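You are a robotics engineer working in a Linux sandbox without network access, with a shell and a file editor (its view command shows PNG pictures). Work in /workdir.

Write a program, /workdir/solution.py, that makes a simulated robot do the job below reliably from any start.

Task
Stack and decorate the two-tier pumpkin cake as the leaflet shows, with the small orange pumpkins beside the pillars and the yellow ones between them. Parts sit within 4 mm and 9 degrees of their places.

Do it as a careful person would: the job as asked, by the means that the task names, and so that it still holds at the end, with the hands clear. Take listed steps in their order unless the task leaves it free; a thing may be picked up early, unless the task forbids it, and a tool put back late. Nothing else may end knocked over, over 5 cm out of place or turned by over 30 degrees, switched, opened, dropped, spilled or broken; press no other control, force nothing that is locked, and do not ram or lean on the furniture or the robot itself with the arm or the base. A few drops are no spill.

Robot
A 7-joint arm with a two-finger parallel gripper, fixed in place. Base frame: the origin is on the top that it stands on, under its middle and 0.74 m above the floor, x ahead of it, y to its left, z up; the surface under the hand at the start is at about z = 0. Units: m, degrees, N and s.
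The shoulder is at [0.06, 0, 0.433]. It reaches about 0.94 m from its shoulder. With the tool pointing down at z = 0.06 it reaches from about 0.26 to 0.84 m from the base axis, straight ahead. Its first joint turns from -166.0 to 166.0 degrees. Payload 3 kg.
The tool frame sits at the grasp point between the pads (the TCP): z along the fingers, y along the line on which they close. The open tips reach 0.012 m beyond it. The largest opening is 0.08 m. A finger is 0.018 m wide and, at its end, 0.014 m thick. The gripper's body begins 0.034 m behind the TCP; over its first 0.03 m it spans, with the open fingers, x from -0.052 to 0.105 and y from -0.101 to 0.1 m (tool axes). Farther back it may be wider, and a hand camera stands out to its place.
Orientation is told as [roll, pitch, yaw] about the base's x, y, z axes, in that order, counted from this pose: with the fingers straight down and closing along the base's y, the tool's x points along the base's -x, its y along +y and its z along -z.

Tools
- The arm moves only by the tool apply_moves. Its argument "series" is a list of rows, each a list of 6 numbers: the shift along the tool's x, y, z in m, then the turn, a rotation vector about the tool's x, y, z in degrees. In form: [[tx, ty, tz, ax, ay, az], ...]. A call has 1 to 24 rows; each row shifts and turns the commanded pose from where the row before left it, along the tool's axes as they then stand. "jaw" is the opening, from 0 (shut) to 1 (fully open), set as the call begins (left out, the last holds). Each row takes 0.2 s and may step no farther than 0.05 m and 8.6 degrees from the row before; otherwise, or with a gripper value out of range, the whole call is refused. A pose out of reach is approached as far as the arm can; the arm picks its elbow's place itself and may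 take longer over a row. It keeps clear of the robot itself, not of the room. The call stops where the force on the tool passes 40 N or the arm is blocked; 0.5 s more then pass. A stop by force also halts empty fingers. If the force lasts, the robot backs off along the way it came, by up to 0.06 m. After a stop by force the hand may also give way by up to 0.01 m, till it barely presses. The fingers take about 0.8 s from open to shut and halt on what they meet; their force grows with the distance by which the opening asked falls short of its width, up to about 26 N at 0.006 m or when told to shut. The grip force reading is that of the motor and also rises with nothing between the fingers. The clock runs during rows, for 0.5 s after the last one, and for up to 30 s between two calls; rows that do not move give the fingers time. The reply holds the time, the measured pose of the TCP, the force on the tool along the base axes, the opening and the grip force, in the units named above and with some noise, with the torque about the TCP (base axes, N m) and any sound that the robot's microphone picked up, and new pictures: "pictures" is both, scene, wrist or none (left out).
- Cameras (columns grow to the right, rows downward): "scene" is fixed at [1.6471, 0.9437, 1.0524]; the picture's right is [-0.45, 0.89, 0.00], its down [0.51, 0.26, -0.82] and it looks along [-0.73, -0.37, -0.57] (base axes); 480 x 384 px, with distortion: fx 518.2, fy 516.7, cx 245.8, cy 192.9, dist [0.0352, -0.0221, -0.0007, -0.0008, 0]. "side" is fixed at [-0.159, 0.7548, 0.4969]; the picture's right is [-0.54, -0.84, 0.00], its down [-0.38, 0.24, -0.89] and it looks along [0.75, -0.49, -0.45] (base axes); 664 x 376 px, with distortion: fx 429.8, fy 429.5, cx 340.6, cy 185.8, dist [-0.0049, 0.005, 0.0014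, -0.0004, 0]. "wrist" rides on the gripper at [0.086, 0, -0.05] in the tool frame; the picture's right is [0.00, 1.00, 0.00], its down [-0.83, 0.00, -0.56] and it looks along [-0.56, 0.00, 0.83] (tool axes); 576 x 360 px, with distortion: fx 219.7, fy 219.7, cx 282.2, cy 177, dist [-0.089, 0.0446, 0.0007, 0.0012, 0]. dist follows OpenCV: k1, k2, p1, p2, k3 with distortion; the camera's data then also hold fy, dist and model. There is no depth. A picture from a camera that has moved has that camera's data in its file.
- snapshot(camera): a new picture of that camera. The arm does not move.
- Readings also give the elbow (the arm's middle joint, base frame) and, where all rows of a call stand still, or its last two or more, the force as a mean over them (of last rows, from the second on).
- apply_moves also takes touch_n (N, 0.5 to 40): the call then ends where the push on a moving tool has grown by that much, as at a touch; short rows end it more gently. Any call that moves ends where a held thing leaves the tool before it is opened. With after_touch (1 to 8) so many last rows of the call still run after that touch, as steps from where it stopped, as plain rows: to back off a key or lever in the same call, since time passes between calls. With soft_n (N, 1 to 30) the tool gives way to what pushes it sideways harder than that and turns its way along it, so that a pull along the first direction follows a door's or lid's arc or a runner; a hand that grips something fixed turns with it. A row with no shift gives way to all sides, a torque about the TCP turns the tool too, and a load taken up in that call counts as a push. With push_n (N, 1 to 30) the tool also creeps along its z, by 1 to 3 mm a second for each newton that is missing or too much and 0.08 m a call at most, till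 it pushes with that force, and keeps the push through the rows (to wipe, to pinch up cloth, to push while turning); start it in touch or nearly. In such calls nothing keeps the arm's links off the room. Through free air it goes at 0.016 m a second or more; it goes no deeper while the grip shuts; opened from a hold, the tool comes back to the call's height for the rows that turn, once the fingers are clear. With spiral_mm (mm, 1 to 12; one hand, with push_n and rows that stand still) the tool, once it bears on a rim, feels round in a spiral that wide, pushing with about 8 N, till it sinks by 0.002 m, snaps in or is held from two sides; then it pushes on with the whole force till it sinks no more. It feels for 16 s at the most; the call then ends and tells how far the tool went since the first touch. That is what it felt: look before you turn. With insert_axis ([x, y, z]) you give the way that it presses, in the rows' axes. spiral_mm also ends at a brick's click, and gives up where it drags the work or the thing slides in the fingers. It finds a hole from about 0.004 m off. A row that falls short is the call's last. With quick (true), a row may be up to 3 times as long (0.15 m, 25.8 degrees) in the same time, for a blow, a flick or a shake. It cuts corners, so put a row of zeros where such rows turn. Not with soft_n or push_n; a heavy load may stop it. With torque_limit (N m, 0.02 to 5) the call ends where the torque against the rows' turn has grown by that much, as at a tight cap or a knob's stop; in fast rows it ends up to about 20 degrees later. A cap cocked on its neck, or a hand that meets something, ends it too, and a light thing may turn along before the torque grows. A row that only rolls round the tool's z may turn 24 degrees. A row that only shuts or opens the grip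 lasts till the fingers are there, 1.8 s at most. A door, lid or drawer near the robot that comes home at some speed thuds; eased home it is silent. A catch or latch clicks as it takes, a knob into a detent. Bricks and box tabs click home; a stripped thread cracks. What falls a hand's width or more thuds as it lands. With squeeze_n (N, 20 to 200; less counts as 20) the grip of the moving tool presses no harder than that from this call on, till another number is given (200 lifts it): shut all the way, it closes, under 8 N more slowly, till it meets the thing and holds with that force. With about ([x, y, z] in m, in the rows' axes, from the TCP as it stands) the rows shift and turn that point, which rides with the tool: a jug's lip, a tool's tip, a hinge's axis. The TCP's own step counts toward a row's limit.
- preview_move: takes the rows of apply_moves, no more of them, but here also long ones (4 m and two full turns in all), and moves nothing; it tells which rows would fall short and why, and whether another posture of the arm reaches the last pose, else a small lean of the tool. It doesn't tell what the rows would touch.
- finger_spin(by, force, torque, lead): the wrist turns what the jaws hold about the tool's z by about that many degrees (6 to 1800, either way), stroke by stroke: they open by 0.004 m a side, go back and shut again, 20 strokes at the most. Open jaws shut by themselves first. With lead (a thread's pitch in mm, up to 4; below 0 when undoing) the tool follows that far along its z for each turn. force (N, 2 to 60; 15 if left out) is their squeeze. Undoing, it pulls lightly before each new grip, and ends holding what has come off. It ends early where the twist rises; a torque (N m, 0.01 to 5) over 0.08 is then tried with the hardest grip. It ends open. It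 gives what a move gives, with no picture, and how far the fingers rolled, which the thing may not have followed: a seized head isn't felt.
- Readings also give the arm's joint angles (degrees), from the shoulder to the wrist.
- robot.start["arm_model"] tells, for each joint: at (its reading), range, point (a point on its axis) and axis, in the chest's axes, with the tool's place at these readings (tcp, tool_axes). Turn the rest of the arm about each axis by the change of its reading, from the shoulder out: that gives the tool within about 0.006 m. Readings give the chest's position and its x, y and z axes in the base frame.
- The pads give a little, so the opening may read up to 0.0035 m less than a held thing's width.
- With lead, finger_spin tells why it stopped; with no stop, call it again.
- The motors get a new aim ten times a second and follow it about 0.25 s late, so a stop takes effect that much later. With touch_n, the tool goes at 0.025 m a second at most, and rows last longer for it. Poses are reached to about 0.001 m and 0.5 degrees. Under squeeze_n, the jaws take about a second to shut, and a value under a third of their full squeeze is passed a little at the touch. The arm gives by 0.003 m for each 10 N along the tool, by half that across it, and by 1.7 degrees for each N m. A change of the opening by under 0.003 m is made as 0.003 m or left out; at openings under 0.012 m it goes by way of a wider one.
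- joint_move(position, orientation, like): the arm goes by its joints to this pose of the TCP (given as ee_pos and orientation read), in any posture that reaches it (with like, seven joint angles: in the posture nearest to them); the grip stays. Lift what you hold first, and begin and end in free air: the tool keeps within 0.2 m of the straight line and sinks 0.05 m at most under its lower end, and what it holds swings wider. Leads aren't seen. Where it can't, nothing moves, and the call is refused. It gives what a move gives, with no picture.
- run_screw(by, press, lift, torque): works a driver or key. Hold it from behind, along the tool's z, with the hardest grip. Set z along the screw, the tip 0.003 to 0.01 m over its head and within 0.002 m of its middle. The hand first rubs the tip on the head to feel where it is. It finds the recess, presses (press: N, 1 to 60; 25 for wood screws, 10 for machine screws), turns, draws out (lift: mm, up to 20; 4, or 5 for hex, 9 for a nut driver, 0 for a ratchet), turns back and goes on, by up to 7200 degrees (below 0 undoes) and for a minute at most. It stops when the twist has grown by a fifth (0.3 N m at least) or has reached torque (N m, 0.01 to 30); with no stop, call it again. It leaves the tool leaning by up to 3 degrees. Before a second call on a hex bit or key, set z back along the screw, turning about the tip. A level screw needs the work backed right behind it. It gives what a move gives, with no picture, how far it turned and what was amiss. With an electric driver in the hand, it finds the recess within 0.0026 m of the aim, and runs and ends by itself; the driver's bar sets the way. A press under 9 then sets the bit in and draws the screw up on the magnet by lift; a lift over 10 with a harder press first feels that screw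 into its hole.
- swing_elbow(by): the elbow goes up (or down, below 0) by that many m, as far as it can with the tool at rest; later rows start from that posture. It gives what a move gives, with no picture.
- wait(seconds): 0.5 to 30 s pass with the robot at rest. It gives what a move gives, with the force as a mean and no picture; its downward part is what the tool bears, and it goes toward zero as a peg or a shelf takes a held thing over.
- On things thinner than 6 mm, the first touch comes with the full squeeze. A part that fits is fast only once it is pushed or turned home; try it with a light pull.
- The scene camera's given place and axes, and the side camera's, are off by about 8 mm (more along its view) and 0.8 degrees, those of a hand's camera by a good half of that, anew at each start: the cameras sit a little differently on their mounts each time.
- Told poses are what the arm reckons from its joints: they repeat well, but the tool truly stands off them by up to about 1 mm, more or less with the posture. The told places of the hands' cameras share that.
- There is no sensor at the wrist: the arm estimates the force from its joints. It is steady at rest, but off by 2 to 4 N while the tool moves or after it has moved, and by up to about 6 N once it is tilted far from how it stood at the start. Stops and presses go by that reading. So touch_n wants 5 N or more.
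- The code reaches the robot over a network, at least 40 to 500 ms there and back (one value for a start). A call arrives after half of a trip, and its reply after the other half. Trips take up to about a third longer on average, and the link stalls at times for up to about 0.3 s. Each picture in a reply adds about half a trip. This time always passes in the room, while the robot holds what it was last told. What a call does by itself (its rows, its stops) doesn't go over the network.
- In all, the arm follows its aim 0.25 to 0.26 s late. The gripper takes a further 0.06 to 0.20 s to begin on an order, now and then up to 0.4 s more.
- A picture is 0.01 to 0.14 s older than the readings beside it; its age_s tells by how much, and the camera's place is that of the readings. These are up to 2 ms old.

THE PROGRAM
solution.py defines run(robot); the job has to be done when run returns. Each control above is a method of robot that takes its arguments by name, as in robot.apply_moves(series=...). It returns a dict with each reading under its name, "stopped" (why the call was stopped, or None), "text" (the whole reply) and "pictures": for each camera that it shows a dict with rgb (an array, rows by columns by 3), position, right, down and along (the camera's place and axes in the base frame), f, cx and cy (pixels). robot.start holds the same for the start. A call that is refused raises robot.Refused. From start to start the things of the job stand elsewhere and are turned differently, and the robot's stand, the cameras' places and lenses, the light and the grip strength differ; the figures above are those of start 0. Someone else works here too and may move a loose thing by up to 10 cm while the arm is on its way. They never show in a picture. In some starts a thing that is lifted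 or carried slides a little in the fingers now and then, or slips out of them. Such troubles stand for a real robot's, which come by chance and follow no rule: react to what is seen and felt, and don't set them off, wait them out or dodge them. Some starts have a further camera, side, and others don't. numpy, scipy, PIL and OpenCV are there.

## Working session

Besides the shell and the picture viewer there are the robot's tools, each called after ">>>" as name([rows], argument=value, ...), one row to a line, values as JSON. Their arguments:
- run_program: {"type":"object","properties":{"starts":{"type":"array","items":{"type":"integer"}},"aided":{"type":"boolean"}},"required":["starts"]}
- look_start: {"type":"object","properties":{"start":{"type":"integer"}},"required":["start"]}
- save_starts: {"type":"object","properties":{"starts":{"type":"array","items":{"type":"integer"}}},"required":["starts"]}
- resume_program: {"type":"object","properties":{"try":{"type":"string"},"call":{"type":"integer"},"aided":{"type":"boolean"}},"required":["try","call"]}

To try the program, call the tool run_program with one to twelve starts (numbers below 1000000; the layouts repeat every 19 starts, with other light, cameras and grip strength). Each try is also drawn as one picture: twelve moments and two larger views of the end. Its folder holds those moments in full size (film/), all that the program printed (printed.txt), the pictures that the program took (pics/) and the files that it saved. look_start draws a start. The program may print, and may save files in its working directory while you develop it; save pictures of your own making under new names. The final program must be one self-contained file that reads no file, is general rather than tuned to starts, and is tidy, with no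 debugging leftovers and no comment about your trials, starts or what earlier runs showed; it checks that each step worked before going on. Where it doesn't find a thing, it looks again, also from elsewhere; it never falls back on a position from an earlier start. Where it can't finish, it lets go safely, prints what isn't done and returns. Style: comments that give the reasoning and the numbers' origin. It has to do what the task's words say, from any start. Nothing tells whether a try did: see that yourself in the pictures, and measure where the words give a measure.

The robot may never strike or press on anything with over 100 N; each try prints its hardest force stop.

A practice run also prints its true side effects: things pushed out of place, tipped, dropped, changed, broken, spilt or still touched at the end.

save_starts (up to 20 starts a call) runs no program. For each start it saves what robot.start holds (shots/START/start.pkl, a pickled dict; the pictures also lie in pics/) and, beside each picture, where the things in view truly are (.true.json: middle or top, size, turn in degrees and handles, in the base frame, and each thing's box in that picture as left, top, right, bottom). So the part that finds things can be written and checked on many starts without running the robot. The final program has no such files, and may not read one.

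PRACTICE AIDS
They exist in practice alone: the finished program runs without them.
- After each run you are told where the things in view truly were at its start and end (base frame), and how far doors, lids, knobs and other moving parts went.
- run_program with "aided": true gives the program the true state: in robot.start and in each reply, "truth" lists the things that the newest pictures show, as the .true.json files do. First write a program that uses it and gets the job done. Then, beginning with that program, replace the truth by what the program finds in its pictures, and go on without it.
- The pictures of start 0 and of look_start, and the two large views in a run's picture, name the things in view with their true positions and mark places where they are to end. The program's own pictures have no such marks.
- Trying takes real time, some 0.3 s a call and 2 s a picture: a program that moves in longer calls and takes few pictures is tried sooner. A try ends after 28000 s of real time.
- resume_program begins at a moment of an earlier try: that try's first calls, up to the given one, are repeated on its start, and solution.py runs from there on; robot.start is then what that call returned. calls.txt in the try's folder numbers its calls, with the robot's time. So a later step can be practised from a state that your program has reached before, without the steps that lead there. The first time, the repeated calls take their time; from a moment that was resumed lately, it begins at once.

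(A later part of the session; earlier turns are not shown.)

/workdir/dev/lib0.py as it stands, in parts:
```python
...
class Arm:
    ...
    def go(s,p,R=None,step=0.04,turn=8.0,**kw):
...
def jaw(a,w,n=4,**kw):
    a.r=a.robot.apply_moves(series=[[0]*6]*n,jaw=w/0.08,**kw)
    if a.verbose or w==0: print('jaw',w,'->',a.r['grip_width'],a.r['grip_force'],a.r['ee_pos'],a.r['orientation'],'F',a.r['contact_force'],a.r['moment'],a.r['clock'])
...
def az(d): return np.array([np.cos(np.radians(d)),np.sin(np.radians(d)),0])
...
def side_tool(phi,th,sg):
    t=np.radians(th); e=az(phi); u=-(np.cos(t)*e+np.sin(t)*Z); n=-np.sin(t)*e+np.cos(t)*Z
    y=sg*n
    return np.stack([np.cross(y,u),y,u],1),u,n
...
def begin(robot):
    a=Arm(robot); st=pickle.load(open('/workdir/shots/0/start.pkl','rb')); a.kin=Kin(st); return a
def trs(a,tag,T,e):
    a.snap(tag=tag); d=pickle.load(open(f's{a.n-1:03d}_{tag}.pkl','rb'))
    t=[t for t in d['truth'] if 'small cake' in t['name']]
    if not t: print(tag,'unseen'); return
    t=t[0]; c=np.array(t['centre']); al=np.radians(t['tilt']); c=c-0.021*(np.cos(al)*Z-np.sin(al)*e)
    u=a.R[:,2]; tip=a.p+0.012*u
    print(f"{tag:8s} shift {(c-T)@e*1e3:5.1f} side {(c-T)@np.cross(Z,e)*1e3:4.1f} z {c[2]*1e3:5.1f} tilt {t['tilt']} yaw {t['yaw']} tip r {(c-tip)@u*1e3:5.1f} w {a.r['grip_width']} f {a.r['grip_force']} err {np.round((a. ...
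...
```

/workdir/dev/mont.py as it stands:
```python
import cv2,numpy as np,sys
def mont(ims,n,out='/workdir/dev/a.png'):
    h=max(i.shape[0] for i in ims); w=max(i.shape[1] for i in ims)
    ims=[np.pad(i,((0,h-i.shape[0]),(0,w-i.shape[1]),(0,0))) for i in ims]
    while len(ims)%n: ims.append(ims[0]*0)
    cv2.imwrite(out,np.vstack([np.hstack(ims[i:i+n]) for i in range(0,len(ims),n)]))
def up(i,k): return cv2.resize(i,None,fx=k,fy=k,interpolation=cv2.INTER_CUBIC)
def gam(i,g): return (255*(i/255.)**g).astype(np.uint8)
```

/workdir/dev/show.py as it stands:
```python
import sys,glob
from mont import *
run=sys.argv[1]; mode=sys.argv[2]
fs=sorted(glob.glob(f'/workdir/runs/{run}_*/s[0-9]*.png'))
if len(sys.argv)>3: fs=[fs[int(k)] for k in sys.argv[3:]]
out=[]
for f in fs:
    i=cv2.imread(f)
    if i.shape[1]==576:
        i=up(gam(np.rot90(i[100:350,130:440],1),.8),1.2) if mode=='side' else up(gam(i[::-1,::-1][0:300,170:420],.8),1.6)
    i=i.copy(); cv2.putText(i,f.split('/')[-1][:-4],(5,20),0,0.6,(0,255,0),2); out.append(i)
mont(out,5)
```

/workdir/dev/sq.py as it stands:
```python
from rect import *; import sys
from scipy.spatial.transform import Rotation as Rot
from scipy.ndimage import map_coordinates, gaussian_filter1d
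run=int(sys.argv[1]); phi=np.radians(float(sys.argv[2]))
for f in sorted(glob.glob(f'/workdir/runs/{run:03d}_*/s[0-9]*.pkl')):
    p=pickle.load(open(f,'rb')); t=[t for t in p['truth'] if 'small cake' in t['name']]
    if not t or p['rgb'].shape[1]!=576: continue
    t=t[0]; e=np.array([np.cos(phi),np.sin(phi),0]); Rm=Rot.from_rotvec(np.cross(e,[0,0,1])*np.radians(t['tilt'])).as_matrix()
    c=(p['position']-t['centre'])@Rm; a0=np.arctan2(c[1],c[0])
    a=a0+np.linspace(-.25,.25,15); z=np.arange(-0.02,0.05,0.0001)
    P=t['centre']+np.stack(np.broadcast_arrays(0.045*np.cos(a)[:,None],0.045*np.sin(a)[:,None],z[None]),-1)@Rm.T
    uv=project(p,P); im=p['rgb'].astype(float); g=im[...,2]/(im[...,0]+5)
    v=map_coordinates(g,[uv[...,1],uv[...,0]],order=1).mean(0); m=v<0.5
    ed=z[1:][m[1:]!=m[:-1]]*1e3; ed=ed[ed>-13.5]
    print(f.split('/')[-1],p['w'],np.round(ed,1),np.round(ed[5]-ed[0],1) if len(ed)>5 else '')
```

>>> resume_program(try="037_start0", call=158, aided=true)

```text
start 0: the program ran to its end; ended at 224 s after 15 calls; force stops 0; side effects: cake upper broken; cake upper is still touched; picture: runs/041_start0/film.png
truly, at the start (base frame, m): cake pillar middle [0.684, 0.355, 0.07], turned -177.0 degrees; cake pillar middle [0.749, 0.358, 0.07], turned -177.0 degrees; cake pillar middle [0.814, 0.362, 0.07], turned -177.0 degrees; small sugar pumpkin middle [0.262, 0.37, 0.036], turned -178.0 degrees; small sugar pumpkin middle [0.198, 0.368, 0.036], turned -178.0 degrees; small sugar pumpkin middle [0.2, 0.303, 0.036], turned -178.0 degrees; small sugar pumpkin middle [0.265, 0.305, 0.036], turned -178.0 degrees; small sugar pumpkin middle [0.133, 0.365, 0.036], turned -178.0 degrees; small sugar pumpkin middle [0.135,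 0.3, 0.036], turned -178.0 degrees; small cake tier middle [0.757, 0.209, 0.073], turned -177.0 degrees; large sugar pumpkin middle [0.244, 0.21, 0.041], turned -178.0 degrees; cinnamon stick middle [0.159, 0.206, 0.032], turned -178.0 degrees; cake leaflet middle [0.465, -0.025, 0.133], turned 180.0 degrees; large cake tier middle [0.465, 0.255, 0.039], turned -180.0 degrees
truly, at the end (base frame, m): cake pillar middle [0.504, 0.278, 0.07], turned -177.0 degrees; cake pillar middle [0.464, 0.21, 0.07], turned -177.0 degrees; cake pillar middle [0.426, 0.277, 0.07], turned -175.0 degrees; small sugar pumpkin middle [0.262, 0.37, 0.036], turned -178.0 degrees; small sugar pumpkin middle [0.198, 0.368, 0.036], turned -178.0 degrees; small sugar pumpkin middle [0.2, 0.303, 0.036], turned -178.0 degrees; small sugar pumpkin middle [0.265, 0.305, 0.036], turned -178.0 degrees; small sugar pumpkin middle [0.133, 0.365, 0.036], turned -178.0 degrees; small sugar pumpkin middle [0.135, 0.3, 0.036], turned -178.0 degrees; small cake tier middle [0.752, 0.2, 0.233], turned -175.0 degrees; large sugar pumpkin middle [0.244, 0.21, 0.041], turned -178.0 degrees; cinnamon stick middle [0.159, 0.206, 0.032], turned -178.0 degrees; tier board middle [0.755, 0.243, 0.026], turned -177.0 degrees; large cake tier middle [0.465, 0.255, 0.039], turned 180.0 degrees; cake leaflet middle [0.465, -0.025, 0.133], turned 180.0 degrees
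in       shift  -0.8 side  0.6 z  52.0 tilt 0 yaw -176.0 tip r  38.9 w 0.0796 f 0.1 err [0.2 0.2 0.3] []
a13      shift  -3.2 side  1.5 z  62.5 tilt 13 yaw -175.0 tip r  48.1 w 0.0619 f 0.0 err [0.5 0.4 0.3] []
g        shift -15.7 side  1.9 z  78.5 tilt 22 yaw -174.0 tip r  56.3 w 0.0043 f 18.8 err [-0.   0.2 -1. ] []
go [0.7066 0.256  0.1264] err mm [ -0.   -0.  -19.2] deg [0.5 0.  0.2] F [1.8, -5.1, -4.6] M [0.11, 0.03, 0.03] w 0.0036 17.1 q [  40   64   -5   82  -82   73 -126] t 196.4 stopped in row 1: the held thing left the tool; the commanded pose is now the measured one []
lift20   shift -15.4 side  1.9 z  79.7 tilt 23 yaw -174.0 tip r  55.9 w 0.0036 f 17.1 err [0. 0. 0.] []
level    shift -20.3 side  2.5 z 212.4 tilt 11 yaw -176.0 tip r  56.0 w 0.0032 f 16.2 err [-0.  -0.2 -0.5] []
later    shift -20.3 side  2.5 z 212.4 tilt 11 yaw -175.0 tip r  56.1 w 0.0032 f 16.0 err [-0.  -0.1 -0.5] []
```

```bash
cd /workdir/dev; python sq.py 41 131; python show.py 041 side 0 1 2 3 5
```

```text
s000_in.pkl 0.0796 [-7.8 -1.6  3.1 14.2 19.  27.2] 35.0
s001_a13.pkl 0.0619 [-4.8  1.3  6.2 17.3 22.1 30.5] 35.3
s002_g.pkl 0.0043 [-8.5 -3.9  0.1  8.8 12.7 19.2] 27.7
s003_lift20.pkl 0.0036 [-9.4 -5.4 -2.   5.3  8.7 14.2] 23.6
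s004_level.pkl 0.0032 [-9.1 -6.4 -3.5  2.5  5.4  9.8] 18.9
s005_later.pkl 0.0032 [-9.3 -6.6 -3.7  2.1  4.9  9.4] 18.7
```

View /workdir/dev/a.png

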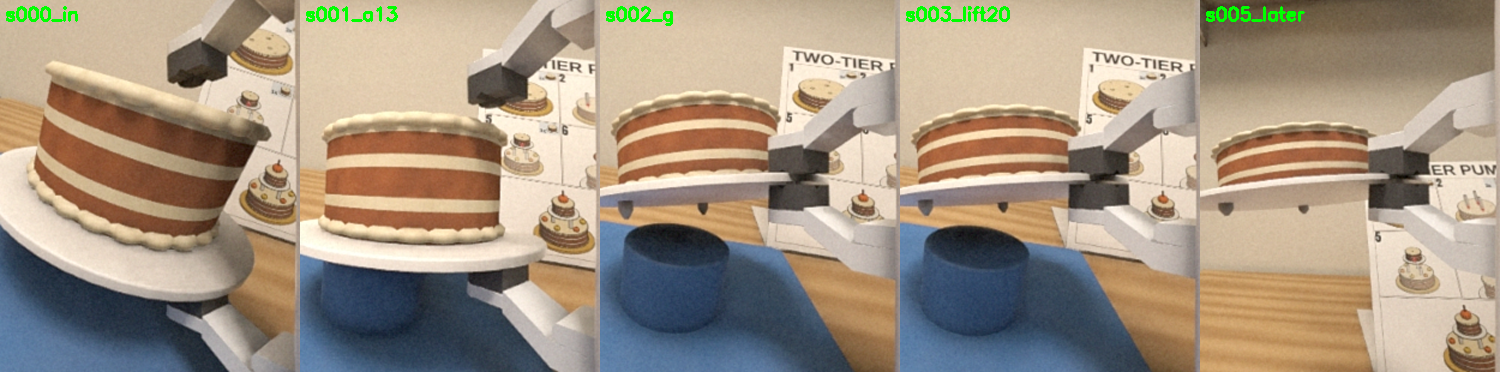

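```bash
cd /workdir; cat dev/lib0.py > solution.py; cat >> solution.py <<'E'
def run(robot):
    a=begin(robot)
    T=np.array([0.757,0.209,0]); phi=151; sg=1; e=az(phi); C=T; g=0.004
    def pose(x,z,th,w,o):
        R,u,n=side_tool(phi,th,sg)
        return T+x*e+z*Z+w/2*n-(0.012-o)*u,R
    jaw(a,g,2); trs(a,'g',C,e)
    o=0.0098
    a.go(*pose(0.052,0.0745,38,0.007,o),step=0.002,turn=1); trs(a,'up',C,e)
    a.go(*pose(0.032,0.0745,41,0.007,o),step=0.004,turn=1); trs(a,'x32',C,e)
    a.go(*pose(0.011,0.0735,44,0.007,o),step=0.004,turn=1); trs(a,'x11',C,e)
    jaw(a,0.016,1); trs(a,'open',C,e)
    a.go(*pose(0.011,0.0715,33,0.012,0.004),step=0.004,turn=2); a.r=robot.wait(seconds=3); trs(a,'back',C,e)
E
```

```text
(no output)
```

>>> resume_program(try="018_start0", call=161, aided=true)

```text
start 0: the program ran to its end; ended at 201 s after 13 calls; force stops 0; side effects: none; picture: runs/042_start0/film.png
truly, at the start (base frame, m): cake pillar middle [0.684, 0.355, 0.07], turned -177.0 degrees; cake pillar middle [0.749, 0.358, 0.07], turned -177.0 degrees; cake pillar middle [0.814, 0.362, 0.07], turned -177.0 degrees; small sugar pumpkin middle [0.262, 0.37, 0.036], turned -178.0 degrees; small sugar pumpkin middle [0.198, 0.368, 0.036], turned -178.0 degrees; small sugar pumpkin middle [0.2, 0.303, 0.036], turned -178.0 degrees; small sugar pumpkin middle [0.265, 0.305, 0.036], turned -178.0 degrees; small sugar pumpkin middle [0.133, 0.365, 0.036], turned -178.0 degrees; small sugar pumpkin middle [0.135, 0.3, 0.036], turned -178.0 degrees; small cake tier middle [0.757, 0.209, 0.073], turned -177.0 degrees; large sugar pumpkin middle [0.244, 0.21, 0.041], turned -178.0 degrees; cinnamon stick middle [0.159, 0.206, 0.032], turned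 -178.0 degrees; cake leaflet middle [0.465, -0.025, 0.133], turned 180.0 degrees; large cake tier middle [0.465, 0.255, 0.039], turned -180.0 degrees
truly, at the end (base frame, m): cake pillar middle [0.504, 0.278, 0.07], turned -177.0 degrees; cake pillar middle [0.466, 0.21, 0.07], turned -175.0 degrees; cake pillar middle [0.427, 0.278, 0.07], turned -173.0 degrees; small sugar pumpkin middle [0.262, 0.37, 0.036], turned -178.0 degrees; small sugar pumpkin middle [0.198, 0.368, 0.036], turned -178.0 degrees; small sugar pumpkin middle [0.2, 0.303, 0.036], turned -178.0 degrees; small sugar pumpkin middle [0.265, 0.305, 0.036], turned -178.0 degrees; small sugar pumpkin middle [0.133, 0.365, 0.036], turned -178.0 degrees; small sugar pumpkin middle [0.135, 0.3, 0.036], turned -178.0 degrees; small cake tier middle [0.809, 0.18, 0.061], turned -175.0 degrees; large sugar pumpkin middle [0.244, 0.21, 0.041], turned -178.0 degrees; cinnamon stick middle [0.159, 0.206, 0.032], turned -178.0 degrees; tier board middle [0.756, 0.243, 0.026], turned -177.0 degrees; large cake tier middle [0.465, 0.255, 0.039], turned -180.0 degrees; cake leaflet middle [0.465, -0.025, 0.133], turned 180.0 degrees
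g        shift -14.6 side  0.6 z  55.2 tilt 8 yaw -177.0 tip r  51.2 w 0.0086 f 16.1 err [ 0.3 -0.1  1.2] []
up       shift -14.6 side  0.5 z  56.6 tilt 14 yaw -177.0 tip r  53.4 w 0.0076 f 14.8 err [ 0.9 -0.2  0.2] []
x32      shift -32.9 side  1.0 z  52.0 tilt 18 yaw -177.0 tip r  54.4 w 0.0068 f 13.8 err [-0.1 -0.   0.2] []
x11      shift -50.3 side  1.5 z  42.0 tilt 25 yaw -176.0 tip r  55.7 w 0.0061 f 9.6 err [ 0.5 -0.  -0.4] []
open     shift -50.0 side  0.2 z  42.3 tilt 27 yaw -175.0 tip r  55.1 w 0.0158 f 0.0 err [ 0.5 -0.2 -0.5] []
back     shift -50.0 side  0.2 z  42.3 tilt 27 yaw -175.0 tip r  62.7 w 0.0162 f 0.0 err [ 0.   0.2 -0.8] []
```

```bash
cd /workdir/dev; python sq.py 42 151; python show.py 042 side 1 2 3 4 5; tail -3 ../runs/042*/calls.txt
```

```text
s000_g.pkl 0.0086 [-10.1  -4.5  -0.   10.2  14.6  22.3] 32.4
s001_up.pkl 0.0076 [-9.8 -4.4  0.1 10.2 14.6 22.3] 32.1
s002_x32.pkl 0.0068 [-10.2  -5.   -0.8   8.7  13.   20.2] 30.4
s003_x11.pkl 0.0061 [-9.2 -4.2 -0.2  9.  13.1 20. ] 29.2
s004_open.pkl 0.0158 [-10.1  -4.2   0.6  11.4  16.2  24.4] 34.5
s005_back.pkl 0.0162 [-8.7 -2.8  2.1 13.1 18.  26.2] 34.9
172 197.4 s apply_moves
173 201.1 s wait
174 201.3 s snapshot
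```

View /workdir/dev/a.png

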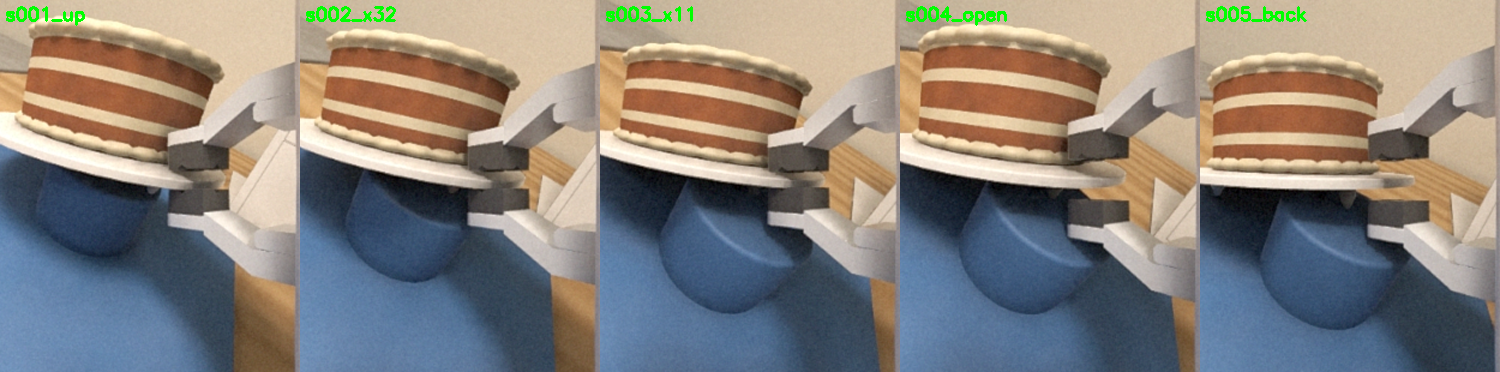

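```bash
cd /workdir; ls; ls dev; cat dev/lib0.py; echo ------; tail -n 60 solution.py
```

```text
dev
pics
runs
shots
solution.py
start0
a.png
all_scene.png
all_side.png
all_wrist.png
b.png
ba.py
body.py
c.png
flat.py
lay.py
lib0.py
mont.py
ov.py
pr.sh
reach.py
rect.py
show.py
sq.py
import numpy as np, cv2, pickle
from scipy.spatial.transform import Rotation as Rot
R0=np.diag([-1.,1,-1])
def rot(rpy): return Rot.from_euler('xyz',rpy,degrees=True).as_matrix()@R0
def rpy(R): return Rot.from_matrix(R@R0).as_euler('xyz',degrees=True)
def tool(yaw,lean=0,roll=0):
    # lean>0: fingers point forward (along yaw); roll about the forward axis
    return Rot.from_euler('z',yaw,degrees=True).as_matrix()@Rot.from_euler('y',-lean,degrees=True).as_matrix()@Rot.from_euler('x',roll,degrees=True).as_matrix()@R0
CAM=np.array([0.086,0,-0.05]); ALONG=np.array([-0.563,0,0.826])
class Arm:
    verbose=False
    def __init__(s,robot):
        s.robot=robot; s.r=robot.start; s.n=0; s.log=[]; s.cmd=(s.p,s.R)
    @property
    def p(s): return np.array(s.r['ee_pos'])
    @property
    def R(s): return rot(s.r['orientation'])
    def rows(s,p,R,step=0.04,turn=8.0):
        p0,Ra=s.cmd
        rv=Rot.from_matrix(Ra.T@R).as_rotvec()
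        n=int(max(1,np.ceil(np.linalg.norm(p-p0)/step),np.ceil(np.degrees(np.linalg.norm(rv))/turn)))
        out=[]
        for i in range(n):
            Ri=Ra@Rot.from_rotvec(rv*i/n).as_matrix()
            out.append([*(Ri.T@(p-p0)/n),*np.degrees(rv/n)])
        return [[float(x) for x in r] for r in out]
    def go(s,p,R=None,step=0.04,turn=8.0,**kw):
        p=np.array(p,float); R=s.R if R is None else R
        rows=s.rows(p,R,step,turn)
        for i in range(0,len(rows),24):
            s.r=s.robot.apply_moves(series=rows[i:i+24],**kw)
            if s.r['stopped']: break
        s.cmd=(s.p,s.R) if s.r['stopped'] else (p,R)
        if s.r['stopped'] or np.linalg.norm(s.p-p)>0.0016 or s.verbose: print('go',np.round(p,4),'err mm',np.round((s.p-p)*1000,1),'deg',np.round(np.degrees(Rot.from_matrix(s.R@R.T).as_rotvec()),1),'F',s.r['contact_force'],'M',s.r['moment'],'w',s.r['grip_width'],s.r['grip_force'],'q',np.round(s.r['joint angles']).astype(int),'t',s.r['clock'],s.r['stopped'],[l for l in s.r['text'].split('\n') if ':' not in l or 'sound' in l])
        return s.r
    def snap(s,cam='wrist',tag=''):
        r=s.robot.snapshot(camera=cam)
        pic=r['pictures'][cam]
        d=dict(pic); d['ee_pos']=s.p; d['R']=s.R; d['truth']=r.get('truth'); d['w']=s.r['grip_width']
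        pickle.dump(d,open(f's{s.n:03d}_{tag}.pkl','wb'))
        cv2.imwrite(f's{s.n:03d}_{tag}.png',pic['rgb'][...,::-1])
        s.n+=1
        return pic
    def view(s,target,R,d,tag='',**kw):
        s.go(np.array(target)-R@ALONG*d-R@CAM,R,**kw)
        return s.snap('wrist',tag)
class Kin:
    def __init__(s,start):
        m=start['arm_model']; C=np.array(start['chest axes']).T; o=np.array(start['chest position'])
        s.q0=np.array(m['at']); s.lo,s.hi=np.array(m['range']).T
        s.pt=np.array(m['point'])@C.T+o; s.ax=np.array(m['axis'])@C.T; s.ax/=np.linalg.norm(s.ax,axis=1)[:,None]
        s.tcp=C@m['tcp']+o; s.Rt=Rot.from_matrix(C@np.array(m['tool_axes']).T).as_matrix()
    def fk(s,q):
        Rs=Rot.from_rotvec(s.ax*np.radians(q-s.q0)[:,None]).as_matrix()
        R=np.eye(3); t=np.zeros(3); P=np.empty((7,3)); A=np.empty((7,3))
        for i in range(7):
            P[i]=R@s.pt[i]+t; A[i]=R@s.ax[i]
            R=R@Rs[i]; t=P[i]-R@s.pt[i]
        return R@s.tcp+t,R@s.Rt,P,A
    def ik(s,p,R,q,w=np.array([.3,.3,2,.3,1,.3,.1]),pref=None):
        q=np.array(q,float); pref=q.copy() if pref is None else pref
        for it in range(80):
            pp,RR,P,A=s.fk(q)
            e=np.r_[p-pp,0.3*Rot.from_matrix(R@RR.T).as_rotvec()]
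            J=np.vstack([np.cross(A,pp-P).T,0.3*A.T])
            Ji=J.T@np.linalg.inv(J@J.T+1e-4*np.eye(6))
            g=w*np.radians(pref-q)*0.2+ (np.exp((s.lo-q)/8)-np.exp((q-s.hi)/8))*0.5
            dq=Ji@e+(g-Ji@(J@g))*(it<60)
            dq*=min(1,0.3/np.abs(dq).max())
            q=np.clip(q+np.degrees(dq),s.lo+1,s.hi-1)
        return q if np.linalg.norm(e)<1e-3 else None
def seed(p,R):
    az=np.degrees(np.arctan2(p[1],p[0]-0.06)); f=R[:,1]; yaw=np.degrees(np.arctan2(-f[0],f[1]))
    q7=(az-yaw+225)%360-225
    return np.array([az,15,0,125,0,45,q7])
def jm(a,p,R,like=None):
    p=np.array(p,float)
    q=a.kin.ik(p,R,seed(p,R) if like is None else like)
    if q is None: raise RuntimeError(f'NO IK {p} {rpy(R)}')
    try: a.r=a.robot.joint_move(position=[float(x) for x in p],orientation=[float(x) for x in rpy(R)],like=[float(x) for x in q])
    except a.robot.Refused as e: print('refused',e); return False
    a.cmd=(p,R)
    print('jm',np.round(p,4),'err',np.round((a.p-p)*1e3,1),'deg',np.round(np.degrees(Rot.from_matrix(a.R@R.T).as_rotvec()),1),'like',np.round(q),'q',a.r['joint angles'],'fk err',np.round((a.kin.fk(np.array(a.r['joint angles']))[0]-a.p)*1e3,1),'F',a.r['contact_force'],'t',a.r['clock'],a.r['stopped'])
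    return True
def campose(target,R,d): return np.array(target)-R@ALONG*d-R@CAM

def jaw(a,w,n=4,**kw):
    a.r=a.robot.apply_moves(series=[[0]*6]*n,jaw=w/0.08,**kw)
    if a.verbose or w==0: print('jaw',w,'->',a.r['grip_width'],a.r['grip_force'],a.r['ee_pos'],a.r['orientation'],'F',a.r['contact_force'],a.r['moment'],a.r['clock'])
def tr(a,name):
    for c in ('scene','side'):
        r=a.robot.snapshot(camera=c); t=[(t['centre'],t['yaw'],t['tilt'],t['foot_top_z']) for t in r['truth'] if name in t['name']]
        if t: print('TRUTH',name,t); return t
def az(d): return np.array([np.cos(np.radians(d)),np.sin(np.radians(d)),0])
Z=np.array([0,0,1.])

def side_tool(phi,th,sg):
    t=np.radians(th); e=az(phi); u=-(np.cos(t)*e+np.sin(t)*Z); n=-np.sin(t)*e+np.cos(t)*Z
    y=sg*n
    return np.stack([np.cross(y,u),y,u],1),u,n
def anyik(k,p,R,n=40):
    rng=np.random.default_rng(0); out=[]
    for i in range(n):
        q=seed(p,R); q[2]=rng.uniform(-60,60); q[4]=rng.uniform(-150,150); q[5]=rng.uniform(0,150); q[6]=rng.uniform(-200,110)
        pref=q.copy(); pref[2]=0
        q=k.ik(p,R,q,w=np.array([0,0,2,0,0,0,0]),pref=pref)
        if q is not None and not any(np.abs(q-o).max()<15 for o in out): out.append(q)
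    return out
def trw(a,tag,name='small cake'):
    a.snap(tag=tag); d=pickle.load(open(f's{a.n-1:03d}_{tag}.pkl','rb'))
    print('   TRUTH',tag,[(t['centre'],t['yaw'],t['tilt'],t['foot_top_z']) for t in d['truth'] if name in t['name']],'w',a.r['grip_width'],a.r['grip_force'],'F',a.r['contact_force'],a.r['moment'])
def thmin(zr,w,o,floor):
    for th in np.arange(0,60,0.25):
        t=np.radians(th)
        if zr+w/2*np.cos(t)+(0.012-o)*np.sin(t)>=floor+np.interp(th,[0,5,15,25,35,45,55],[0.1,0.0968,0.0867,0.0735,0.0588,0.0422,0.03]): return th
class Tier:
    def __init__(s,a,phi=151,floor=0.0145):
        s.a=a; s.T=np.array([0.757,0.209,0]); s.phi=phi; s.e=az(phi); s.floor=floor
    def pose(s,al,sh,w,o,th=None):
        al=np.radians(al); L=0.098-sh
        rim=s.T+(-0.03+L*np.cos(al))*s.e+(0.052+L*np.sin(al))*Z
        th=thmin(rim[2],w,o,s.floor) if th is None else th
        R,u,n=side_tool(s.phi,th,1)
        return rim+w/2*n-(0.012-o)*u,R
def begin(robot):
    a=Arm(robot); st=pickle.load(open('/workdir/shots/0/start.pkl','rb')); a.kin=Kin(st); return a
def trs(a,tag,T,e):
    a.snap(tag=tag); d=pickle.load(open(f's{a.n-1:03d}_{tag}.pkl','rb'))
    t=[t for t in d['truth'] if 'small cake' in t['name']]
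    if not t: print(tag,'unseen'); return
    t=t[0]; c=np.array(t['centre']); al=np.radians(t['tilt']); c=c-0.021*(np.cos(al)*Z-np.sin(al)*e)
    u=a.R[:,2]; tip=a.p+0.012*u
    print(f"{tag:8s} shift {(c-T)@e*1e3:5.1f} side {(c-T)@np.cross(Z,e)*1e3:4.1f} z {c[2]*1e3:5.1f} tilt {t['tilt']} yaw {t['yaw']} tip r {(c-tip)@u*1e3:5.1f} w {a.r['grip_width']} f {a.r['grip_force']} err {np.round((a.p-a.cmd[0])*1e3,1)}",[l for l in a.r['text'].split('\n') if ':' not in l or 'sound' in l])
def preshift(a,T,yaw,S):
    g=az(yaw); R=tool(yaw,0); z=0.076*Z
    jaw(a,0.08); a.go(a.p+0.1*Z)
    jm(a,T-0.04*g+z+0.12*Z,R)
    a.go(T-0.04*g+z+0.04*Z,R,step=0.02); a.go(T-0.04*g+z,R,step=0.008)
    a.go(T+(S-0.0325)*g+z,R,step=0.003); a.go(T-0.035*g+z,R); a.go(T-0.035*g+z+0.12*Z,R)
    return T+S*g
------
def az(d): return np.array([np.cos(np.radians(d)),np.sin(np.radians(d)),0])
Z=np.array([0,0,1.])

def side_tool(phi,th,sg):
    t=np.radians(th); e=az(phi); u=-(np.cos(t)*e+np.sin(t)*Z); n=-np.sin(t)*e+np.cos(t)*Z
    y=sg*n
    return np.stack([np.cross(y,u),y,u],1),u,n
def anyik(k,p,R,n=40):
    rng=np.random.default_rng(0); out=[]
    for i in range(n):
        q=seed(p,R); q[2]=rng.uniform(-60,60); q[4]=rng.uniform(-150,150); q[5]=rng.uniform(0,150); q[6]=rng.uniform(-200,110)
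        pref=q.copy(); pref[2]=0
        q=k.ik(p,R,q,w=np.array([0,0,2,0,0,0,0]),pref=pref)
        if q is not None and not any(np.abs(q-o).max()<15 for o in out): out.append(q)
    return out
def trw(a,tag,name='small cake'):
    a.snap(tag=tag); d=pickle.load(open(f's{a.n-1:03d}_{tag}.pkl','rb'))
    print('   TRUTH',tag,[(t['centre'],t['yaw'],t['tilt'],t['foot_top_z']) for t in d['truth'] if name in t['name']],'w',a.r['grip_width'],a.r['grip_force'],'F',a.r['contact_force'],a.r['moment'])
def thmin(zr,w,o,floor):
    for th in np.arange(0,60,0.25):
        t=np.radians(th)
        if zr+w/2*np.cos(t)+(0.012-o)*np.sin(t)>=floor+np.interp(th,[0,5,15,25,35,45,55],[0.1,0.0968,0.0867,0.0735,0.0588,0.0422,0.03]): return th
class Tier:
    def __init__(s,a,phi=151,floor=0.0145):
        s.a=a; s.T=np.array([0.757,0.209,0]); s.phi=phi; s.e=az(phi); s.floor=floor
    def pose(s,al,sh,w,o,th=None):
        al=np.radians(al); L=0.098-sh
        rim=s.T+(-0.03+L*np.cos(al))*s.e+(0.052+L*np.sin(al))*Z
        th=thmin(rim[2],w,o,s.floor) if th is None else th
        R,u,n=side_tool(s.phi,th,1)
        return rim+w/2*n-(0.012-o)*u,R
def begin(robot):
    a=Arm(robot); st=pickle.load(open('/workdir/shots/0/start.pkl','rb')); a.kin=Kin(st); return a
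def trs(a,tag,T,e):
    a.snap(tag=tag); d=pickle.load(open(f's{a.n-1:03d}_{tag}.pkl','rb'))
    t=[t for t in d['truth'] if 'small cake' in t['name']]
    if not t: print(tag,'unseen'); return
    t=t[0]; c=np.array(t['centre']); al=np.radians(t['tilt']); c=c-0.021*(np.cos(al)*Z-np.sin(al)*e)
    u=a.R[:,2]; tip=a.p+0.012*u
    print(f"{tag:8s} shift {(c-T)@e*1e3:5.1f} side {(c-T)@np.cross(Z,e)*1e3:4.1f} z {c[2]*1e3:5.1f} tilt {t['tilt']} yaw {t['yaw']} tip r {(c-tip)@u*1e3:5.1f} w {a.r['grip_width']} f {a.r['grip_force']} err {np.round((a.p-a.cmd[0])*1e3,1)}",[l for l in a.r['text'].split('\n') if ':' not in l or 'sound' in l])
def preshift(a,T,yaw,S):
    g=az(yaw); R=tool(yaw,0); z=0.076*Z
    jaw(a,0.08); a.go(a.p+0.1*Z)
    jm(a,T-0.04*g+z+0.12*Z,R)
    a.go(T-0.04*g+z+0.04*Z,R,step=0.02); a.go(T-0.04*g+z,R,step=0.008)
    a.go(T+(S-0.0325)*g+z,R,step=0.003); a.go(T-0.035*g+z,R); a.go(T-0.035*g+z+0.12*Z,R)
    return T+S*g
def run(robot):
    a=begin(robot)
    T=np.array([0.757,0.209,0]); phi=151; sg=1; e=az(phi); C=T; g=0.004
    def pose(x,z,th,w,o):
        R,u,n=side_tool(phi,th,sg)
        return T+x*e+z*Z+w/2*n-(0.012-o)*u,R
    jaw(a,g,2); trs(a,'g',C,e)
    o=0.0098
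    a.go(*pose(0.052,0.0745,38,0.007,o),step=0.002,turn=1); trs(a,'up',C,e)
    a.go(*pose(0.032,0.0745,41,0.007,o),step=0.004,turn=1); trs(a,'x32',C,e)
    a.go(*pose(0.011,0.0735,44,0.007,o),step=0.004,turn=1); trs(a,'x11',C,e)
    jaw(a,0.016,1); trs(a,'open',C,e)
    a.go(*pose(0.011,0.0715,33,0.012,0.004),step=0.004,turn=2); a.r=robot.wait(seconds=3); trs(a,'back',C,e)
```

```bash
cd /workdir; cat dev/show.py dev/pr.sh dev/sq.py dev/body.py dev/flat.py dev/lay.py; ls runs | tail -5; ls runs/042_start0
```

```text
import sys,glob
from mont import *
run=sys.argv[1]; mode=sys.argv[2]
fs=sorted(glob.glob(f'/workdir/runs/{run}_*/s[0-9]*.png'))
if len(sys.argv)>3: fs=[fs[int(k)] for k in sys.argv[3:]]
out=[]
for f in fs:
    i=cv2.imread(f)
    if i.shape[1]==576:
        i=up(gam(np.rot90(i[100:350,130:440],1),.8),1.2) if mode=='side' else up(gam(i[::-1,::-1][0:300,170:420],.8),1.6)
    i=i.copy(); cv2.putText(i,f.split('/')[-1][:-4],(5,20),0,0.6,(0,255,0),2); out.append(i)
mont(out,5)
sed -e 's/ q \[[^]]*\]//; s/like \[[^]]*\]//; s/fk err \[[^]]*\]//; s/ deg \[[^]]*\]//; s/ M \[[^]]*\]//; s/None \[\]//' /workdir/runs/$1*/printed.txt | cut -c1-200
from rect import *; import sys
from scipy.spatial.transform import Rotation as Rot
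from scipy.ndimage import map_coordinates, gaussian_filter1d
run=int(sys.argv[1]); phi=np.radians(float(sys.argv[2]))
for f in sorted(glob.glob(f'/workdir/runs/{run:03d}_*/s[0-9]*.pkl')):
    p=pickle.load(open(f,'rb')); t=[t for t in p['truth'] if 'small cake' in t['name']]
    if not t or p['rgb'].shape[1]!=576: continue
    t=t[0]; e=np.array([np.cos(phi),np.sin(phi),0]); Rm=Rot.from_rotvec(np.cross(e,[0,0,1])*np.radians(t['tilt'])).as_matrix()
    c=(p['position']-t['centre'])@Rm; a0=np.arctan2(c[1],c[0])
    a=a0+np.linspace(-.25,.25,15); z=np.arange(-0.02,0.05,0.0001)
    P=t['centre']+np.stack(np.broadcast_arrays(0.045*np.cos(a)[:,None],0.045*np.sin(a)[:,None],z[None]),-1)@Rm.T
    uv=project(p,P); im=p['rgb'].astype(float); g=im[...,2]/(im[...,0]+5)
    v=map_coordinates(g,[uv[...,1],uv[...,0]],order=1).mean(0); m=v<0.5
    ed=z[1:][m[1:]!=m[:-1]]*1e3; ed=ed[ed>-13.5]
    print(f.split('/')[-1],p['w'],np.round(ed,1),np.round(ed[5]-ed[0],1) if len(ed)>5 else '')
import numpy as np
from lib0 import *
def box_points(lo,hi,step=0.012):
    ax=[np.linspace(l,h,max(2,int(np.ceil((h-l)/step))+1)) for l,h in zip(lo,hi)]
    g=np.stack(np.meshgrid(*ax,indexing='ij'),-1).reshape(-1,3)
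    return g[((g==lo)|(g==hi)).any(1)]
def hand(w):
    S=[]
    def add(P,r): S.extend([*p,r] for p in P)
    add(box_points([-0.012,-0.092,-0.094],[0.012,0.092,-0.046]),0.01)
    add(box_points([-0.02,-0.092,-0.094],[0.02,0.092,-0.07]),0.011)
    add(box_points([-0.052,-0.02,-0.075],[-0.03,0.02,-0.035]),0)
    add(box_points([0.03,-0.022,-0.075],[0.105,0.022,-0.035]),0)
    add([[0,0,z] for z in (-0.125,-0.15,-0.18,-0.21,-0.245)],0.047)
    add([[-0.035,-0.035,-0.127],[-0.05,-0.05,-0.125]],0.026)
    add([[0,y,-0.112] for y in (0.05,0.07,0.09)],0.012)
    return np.array(S)
def arm(kin,q,w=0):
    p,R,P,A=kin.fk(np.array(q,float)); H=hand(w); H=np.c_[H[:,:3]@R.T+p,H[:,3]]
    W=P[4]; S=[]
    for t in (0,0.045): S.append([*(W+(P[6]-W)/np.linalg.norm(P[6]-W)*t),0.055])
    S+=[[*(W+0.04*A[5]),0.056],[*(W+0.078*A[5]),0.055]]
    for t,o,r in ((0.05,0.09,0.04),(0.1,0.08,0.04),(0.15,0.06,0.045),(0.19,0.02,0.06),(0.24,0,0.06),(0.3,0,0.06)): S.append([*(W-t*A[4]+o*A[5]),r])
    return np.r_[H,S]
from rect import *; from body import *; from lay import things
def flat_tool(phi,th,roll=0):
    t=np.radians(th); e=az(phi); u=-(np.cos(t)*e+np.sin(t)*Z); n=-np.sin(t)*e+np.cos(t)*Z
    return np.stack([n,np.cross(u,n),u],1)@Rot.from_euler('z',roll,degrees=True).as_matrix()
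def cyl(S,c,r,top):
    dr=np.hypot(S[:,0]-c[0],S[:,1]-c[1])-r; dz=S[:,2]-top
    return (np.hypot(np.maximum(dr,0),np.maximum(dz,0))+np.minimum(np.maximum(dr,dz),0)-S[:,3]).min()
def cake_clear(S,C,cy):
    d=[cyl(S,C,0.102,0.078),cyl(S,C,0.125,0.012)]
    d.append(min(cyl(S,C+0.081*az(cy+30+60*i),0.0125,0.1) for i in range(6)))
    d.append(min(cyl(S,C+0.045*az(cy+30+120*i),0.008,0.127) for i in range(3)))
    return d
def lay(s):
    t=things(s); C=t['large cake tier'][0]; T=t['small cake tier'][0]
    return np.array(C['centre'])*[1,1,0],C['yaw']%360-180,np.array(T['centre'])*[1,1,0],T['yaw']%360-180
if __name__=='__main__':
  for s in range(19):
    k=Kin(start(s)); C,cy,T,by=lay(s); d=C-T
    line=f"{s:2d} d {np.linalg.norm(d):.3f} dir {(np.degrees(np.arctan2(d[1],d[0]))-by)%360:.0f} by {by-cy:3.0f}|"
    for ph in (115,130,150):
        for th,z in ((23,0.047),(17,0.062),(25,0.075)):
            R=flat_tool(ph+by,th); p=T+0.045*az(150+by)+z*Z
            if z<0.05: p=p+0.035*az(ph+by)
            q=k.ik(p,R,np.array([31+cy,50,0,88,-100,56,-30.]),w=np.array([0,0,2,0,0,0,0]))
            if q is None: line+='   --   '; continue
            S=arm(k,q); line+=f" {min(cake_clear(S,C,cy))*1e3:4.0f}/{(S[:,2]-S[:,3]).min()*1e3:2.0f}"
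        line+='|'
    print(line,None if q is None else np.round(q))
import json,glob,numpy as np
def things(s):
    out={}
    for f in sorted(glob.glob(f'/workdir/shots/{s}/pics/*.true.json')):
        for t in json.load(open(f))['things']:
            l=out.setdefault(t['name'],[])
            if not any(u['centre']==t['centre'] for u in l): l.append(t)
    return out
if __name__=='__main__':
  for s in range(19):
    t=things(s); C=t['large cake tier'][0]; T=t['small cake tier'][0]; Lf=t.get('cake leaflet',[dict(centre=[0,0],yaw=0)])[0]
    d=np.array(C['centre'][:2])-T['centre'][:2]; by=(T['yaw'])%360-180; cy=C['yaw']%360-180
    print(s,'T',T['centre'][:2],'by',by,'cy',cy,'dist %.3f'%np.linalg.norm(d),'dir rel board %.0f'%((np.degrees(np.arctan2(d[1],d[0]))-by)%360),'leaf',Lf['centre'][:2],Lf['yaw'],'reach %.3f'%np.hypot(T['centre'][0]-.06,T['centre'][1]),'side' if glob.glob(f'/workdir/shots/{s}/pics/*side.png') else '')
038_start0
039_start0
040_start0
041_start0
042_start0
calls.txt
film
film.png
pics
printed.txt
s000_g.pkl
s000_g.png
s001_up.pkl
s001_up.png
s002_x32.pkl
s002_x32.png
s003_x11.pkl
s003_x11.png
s004_open.pkl
s004_open.png
s005_back.pkl
s005_back.png
solution.py
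```

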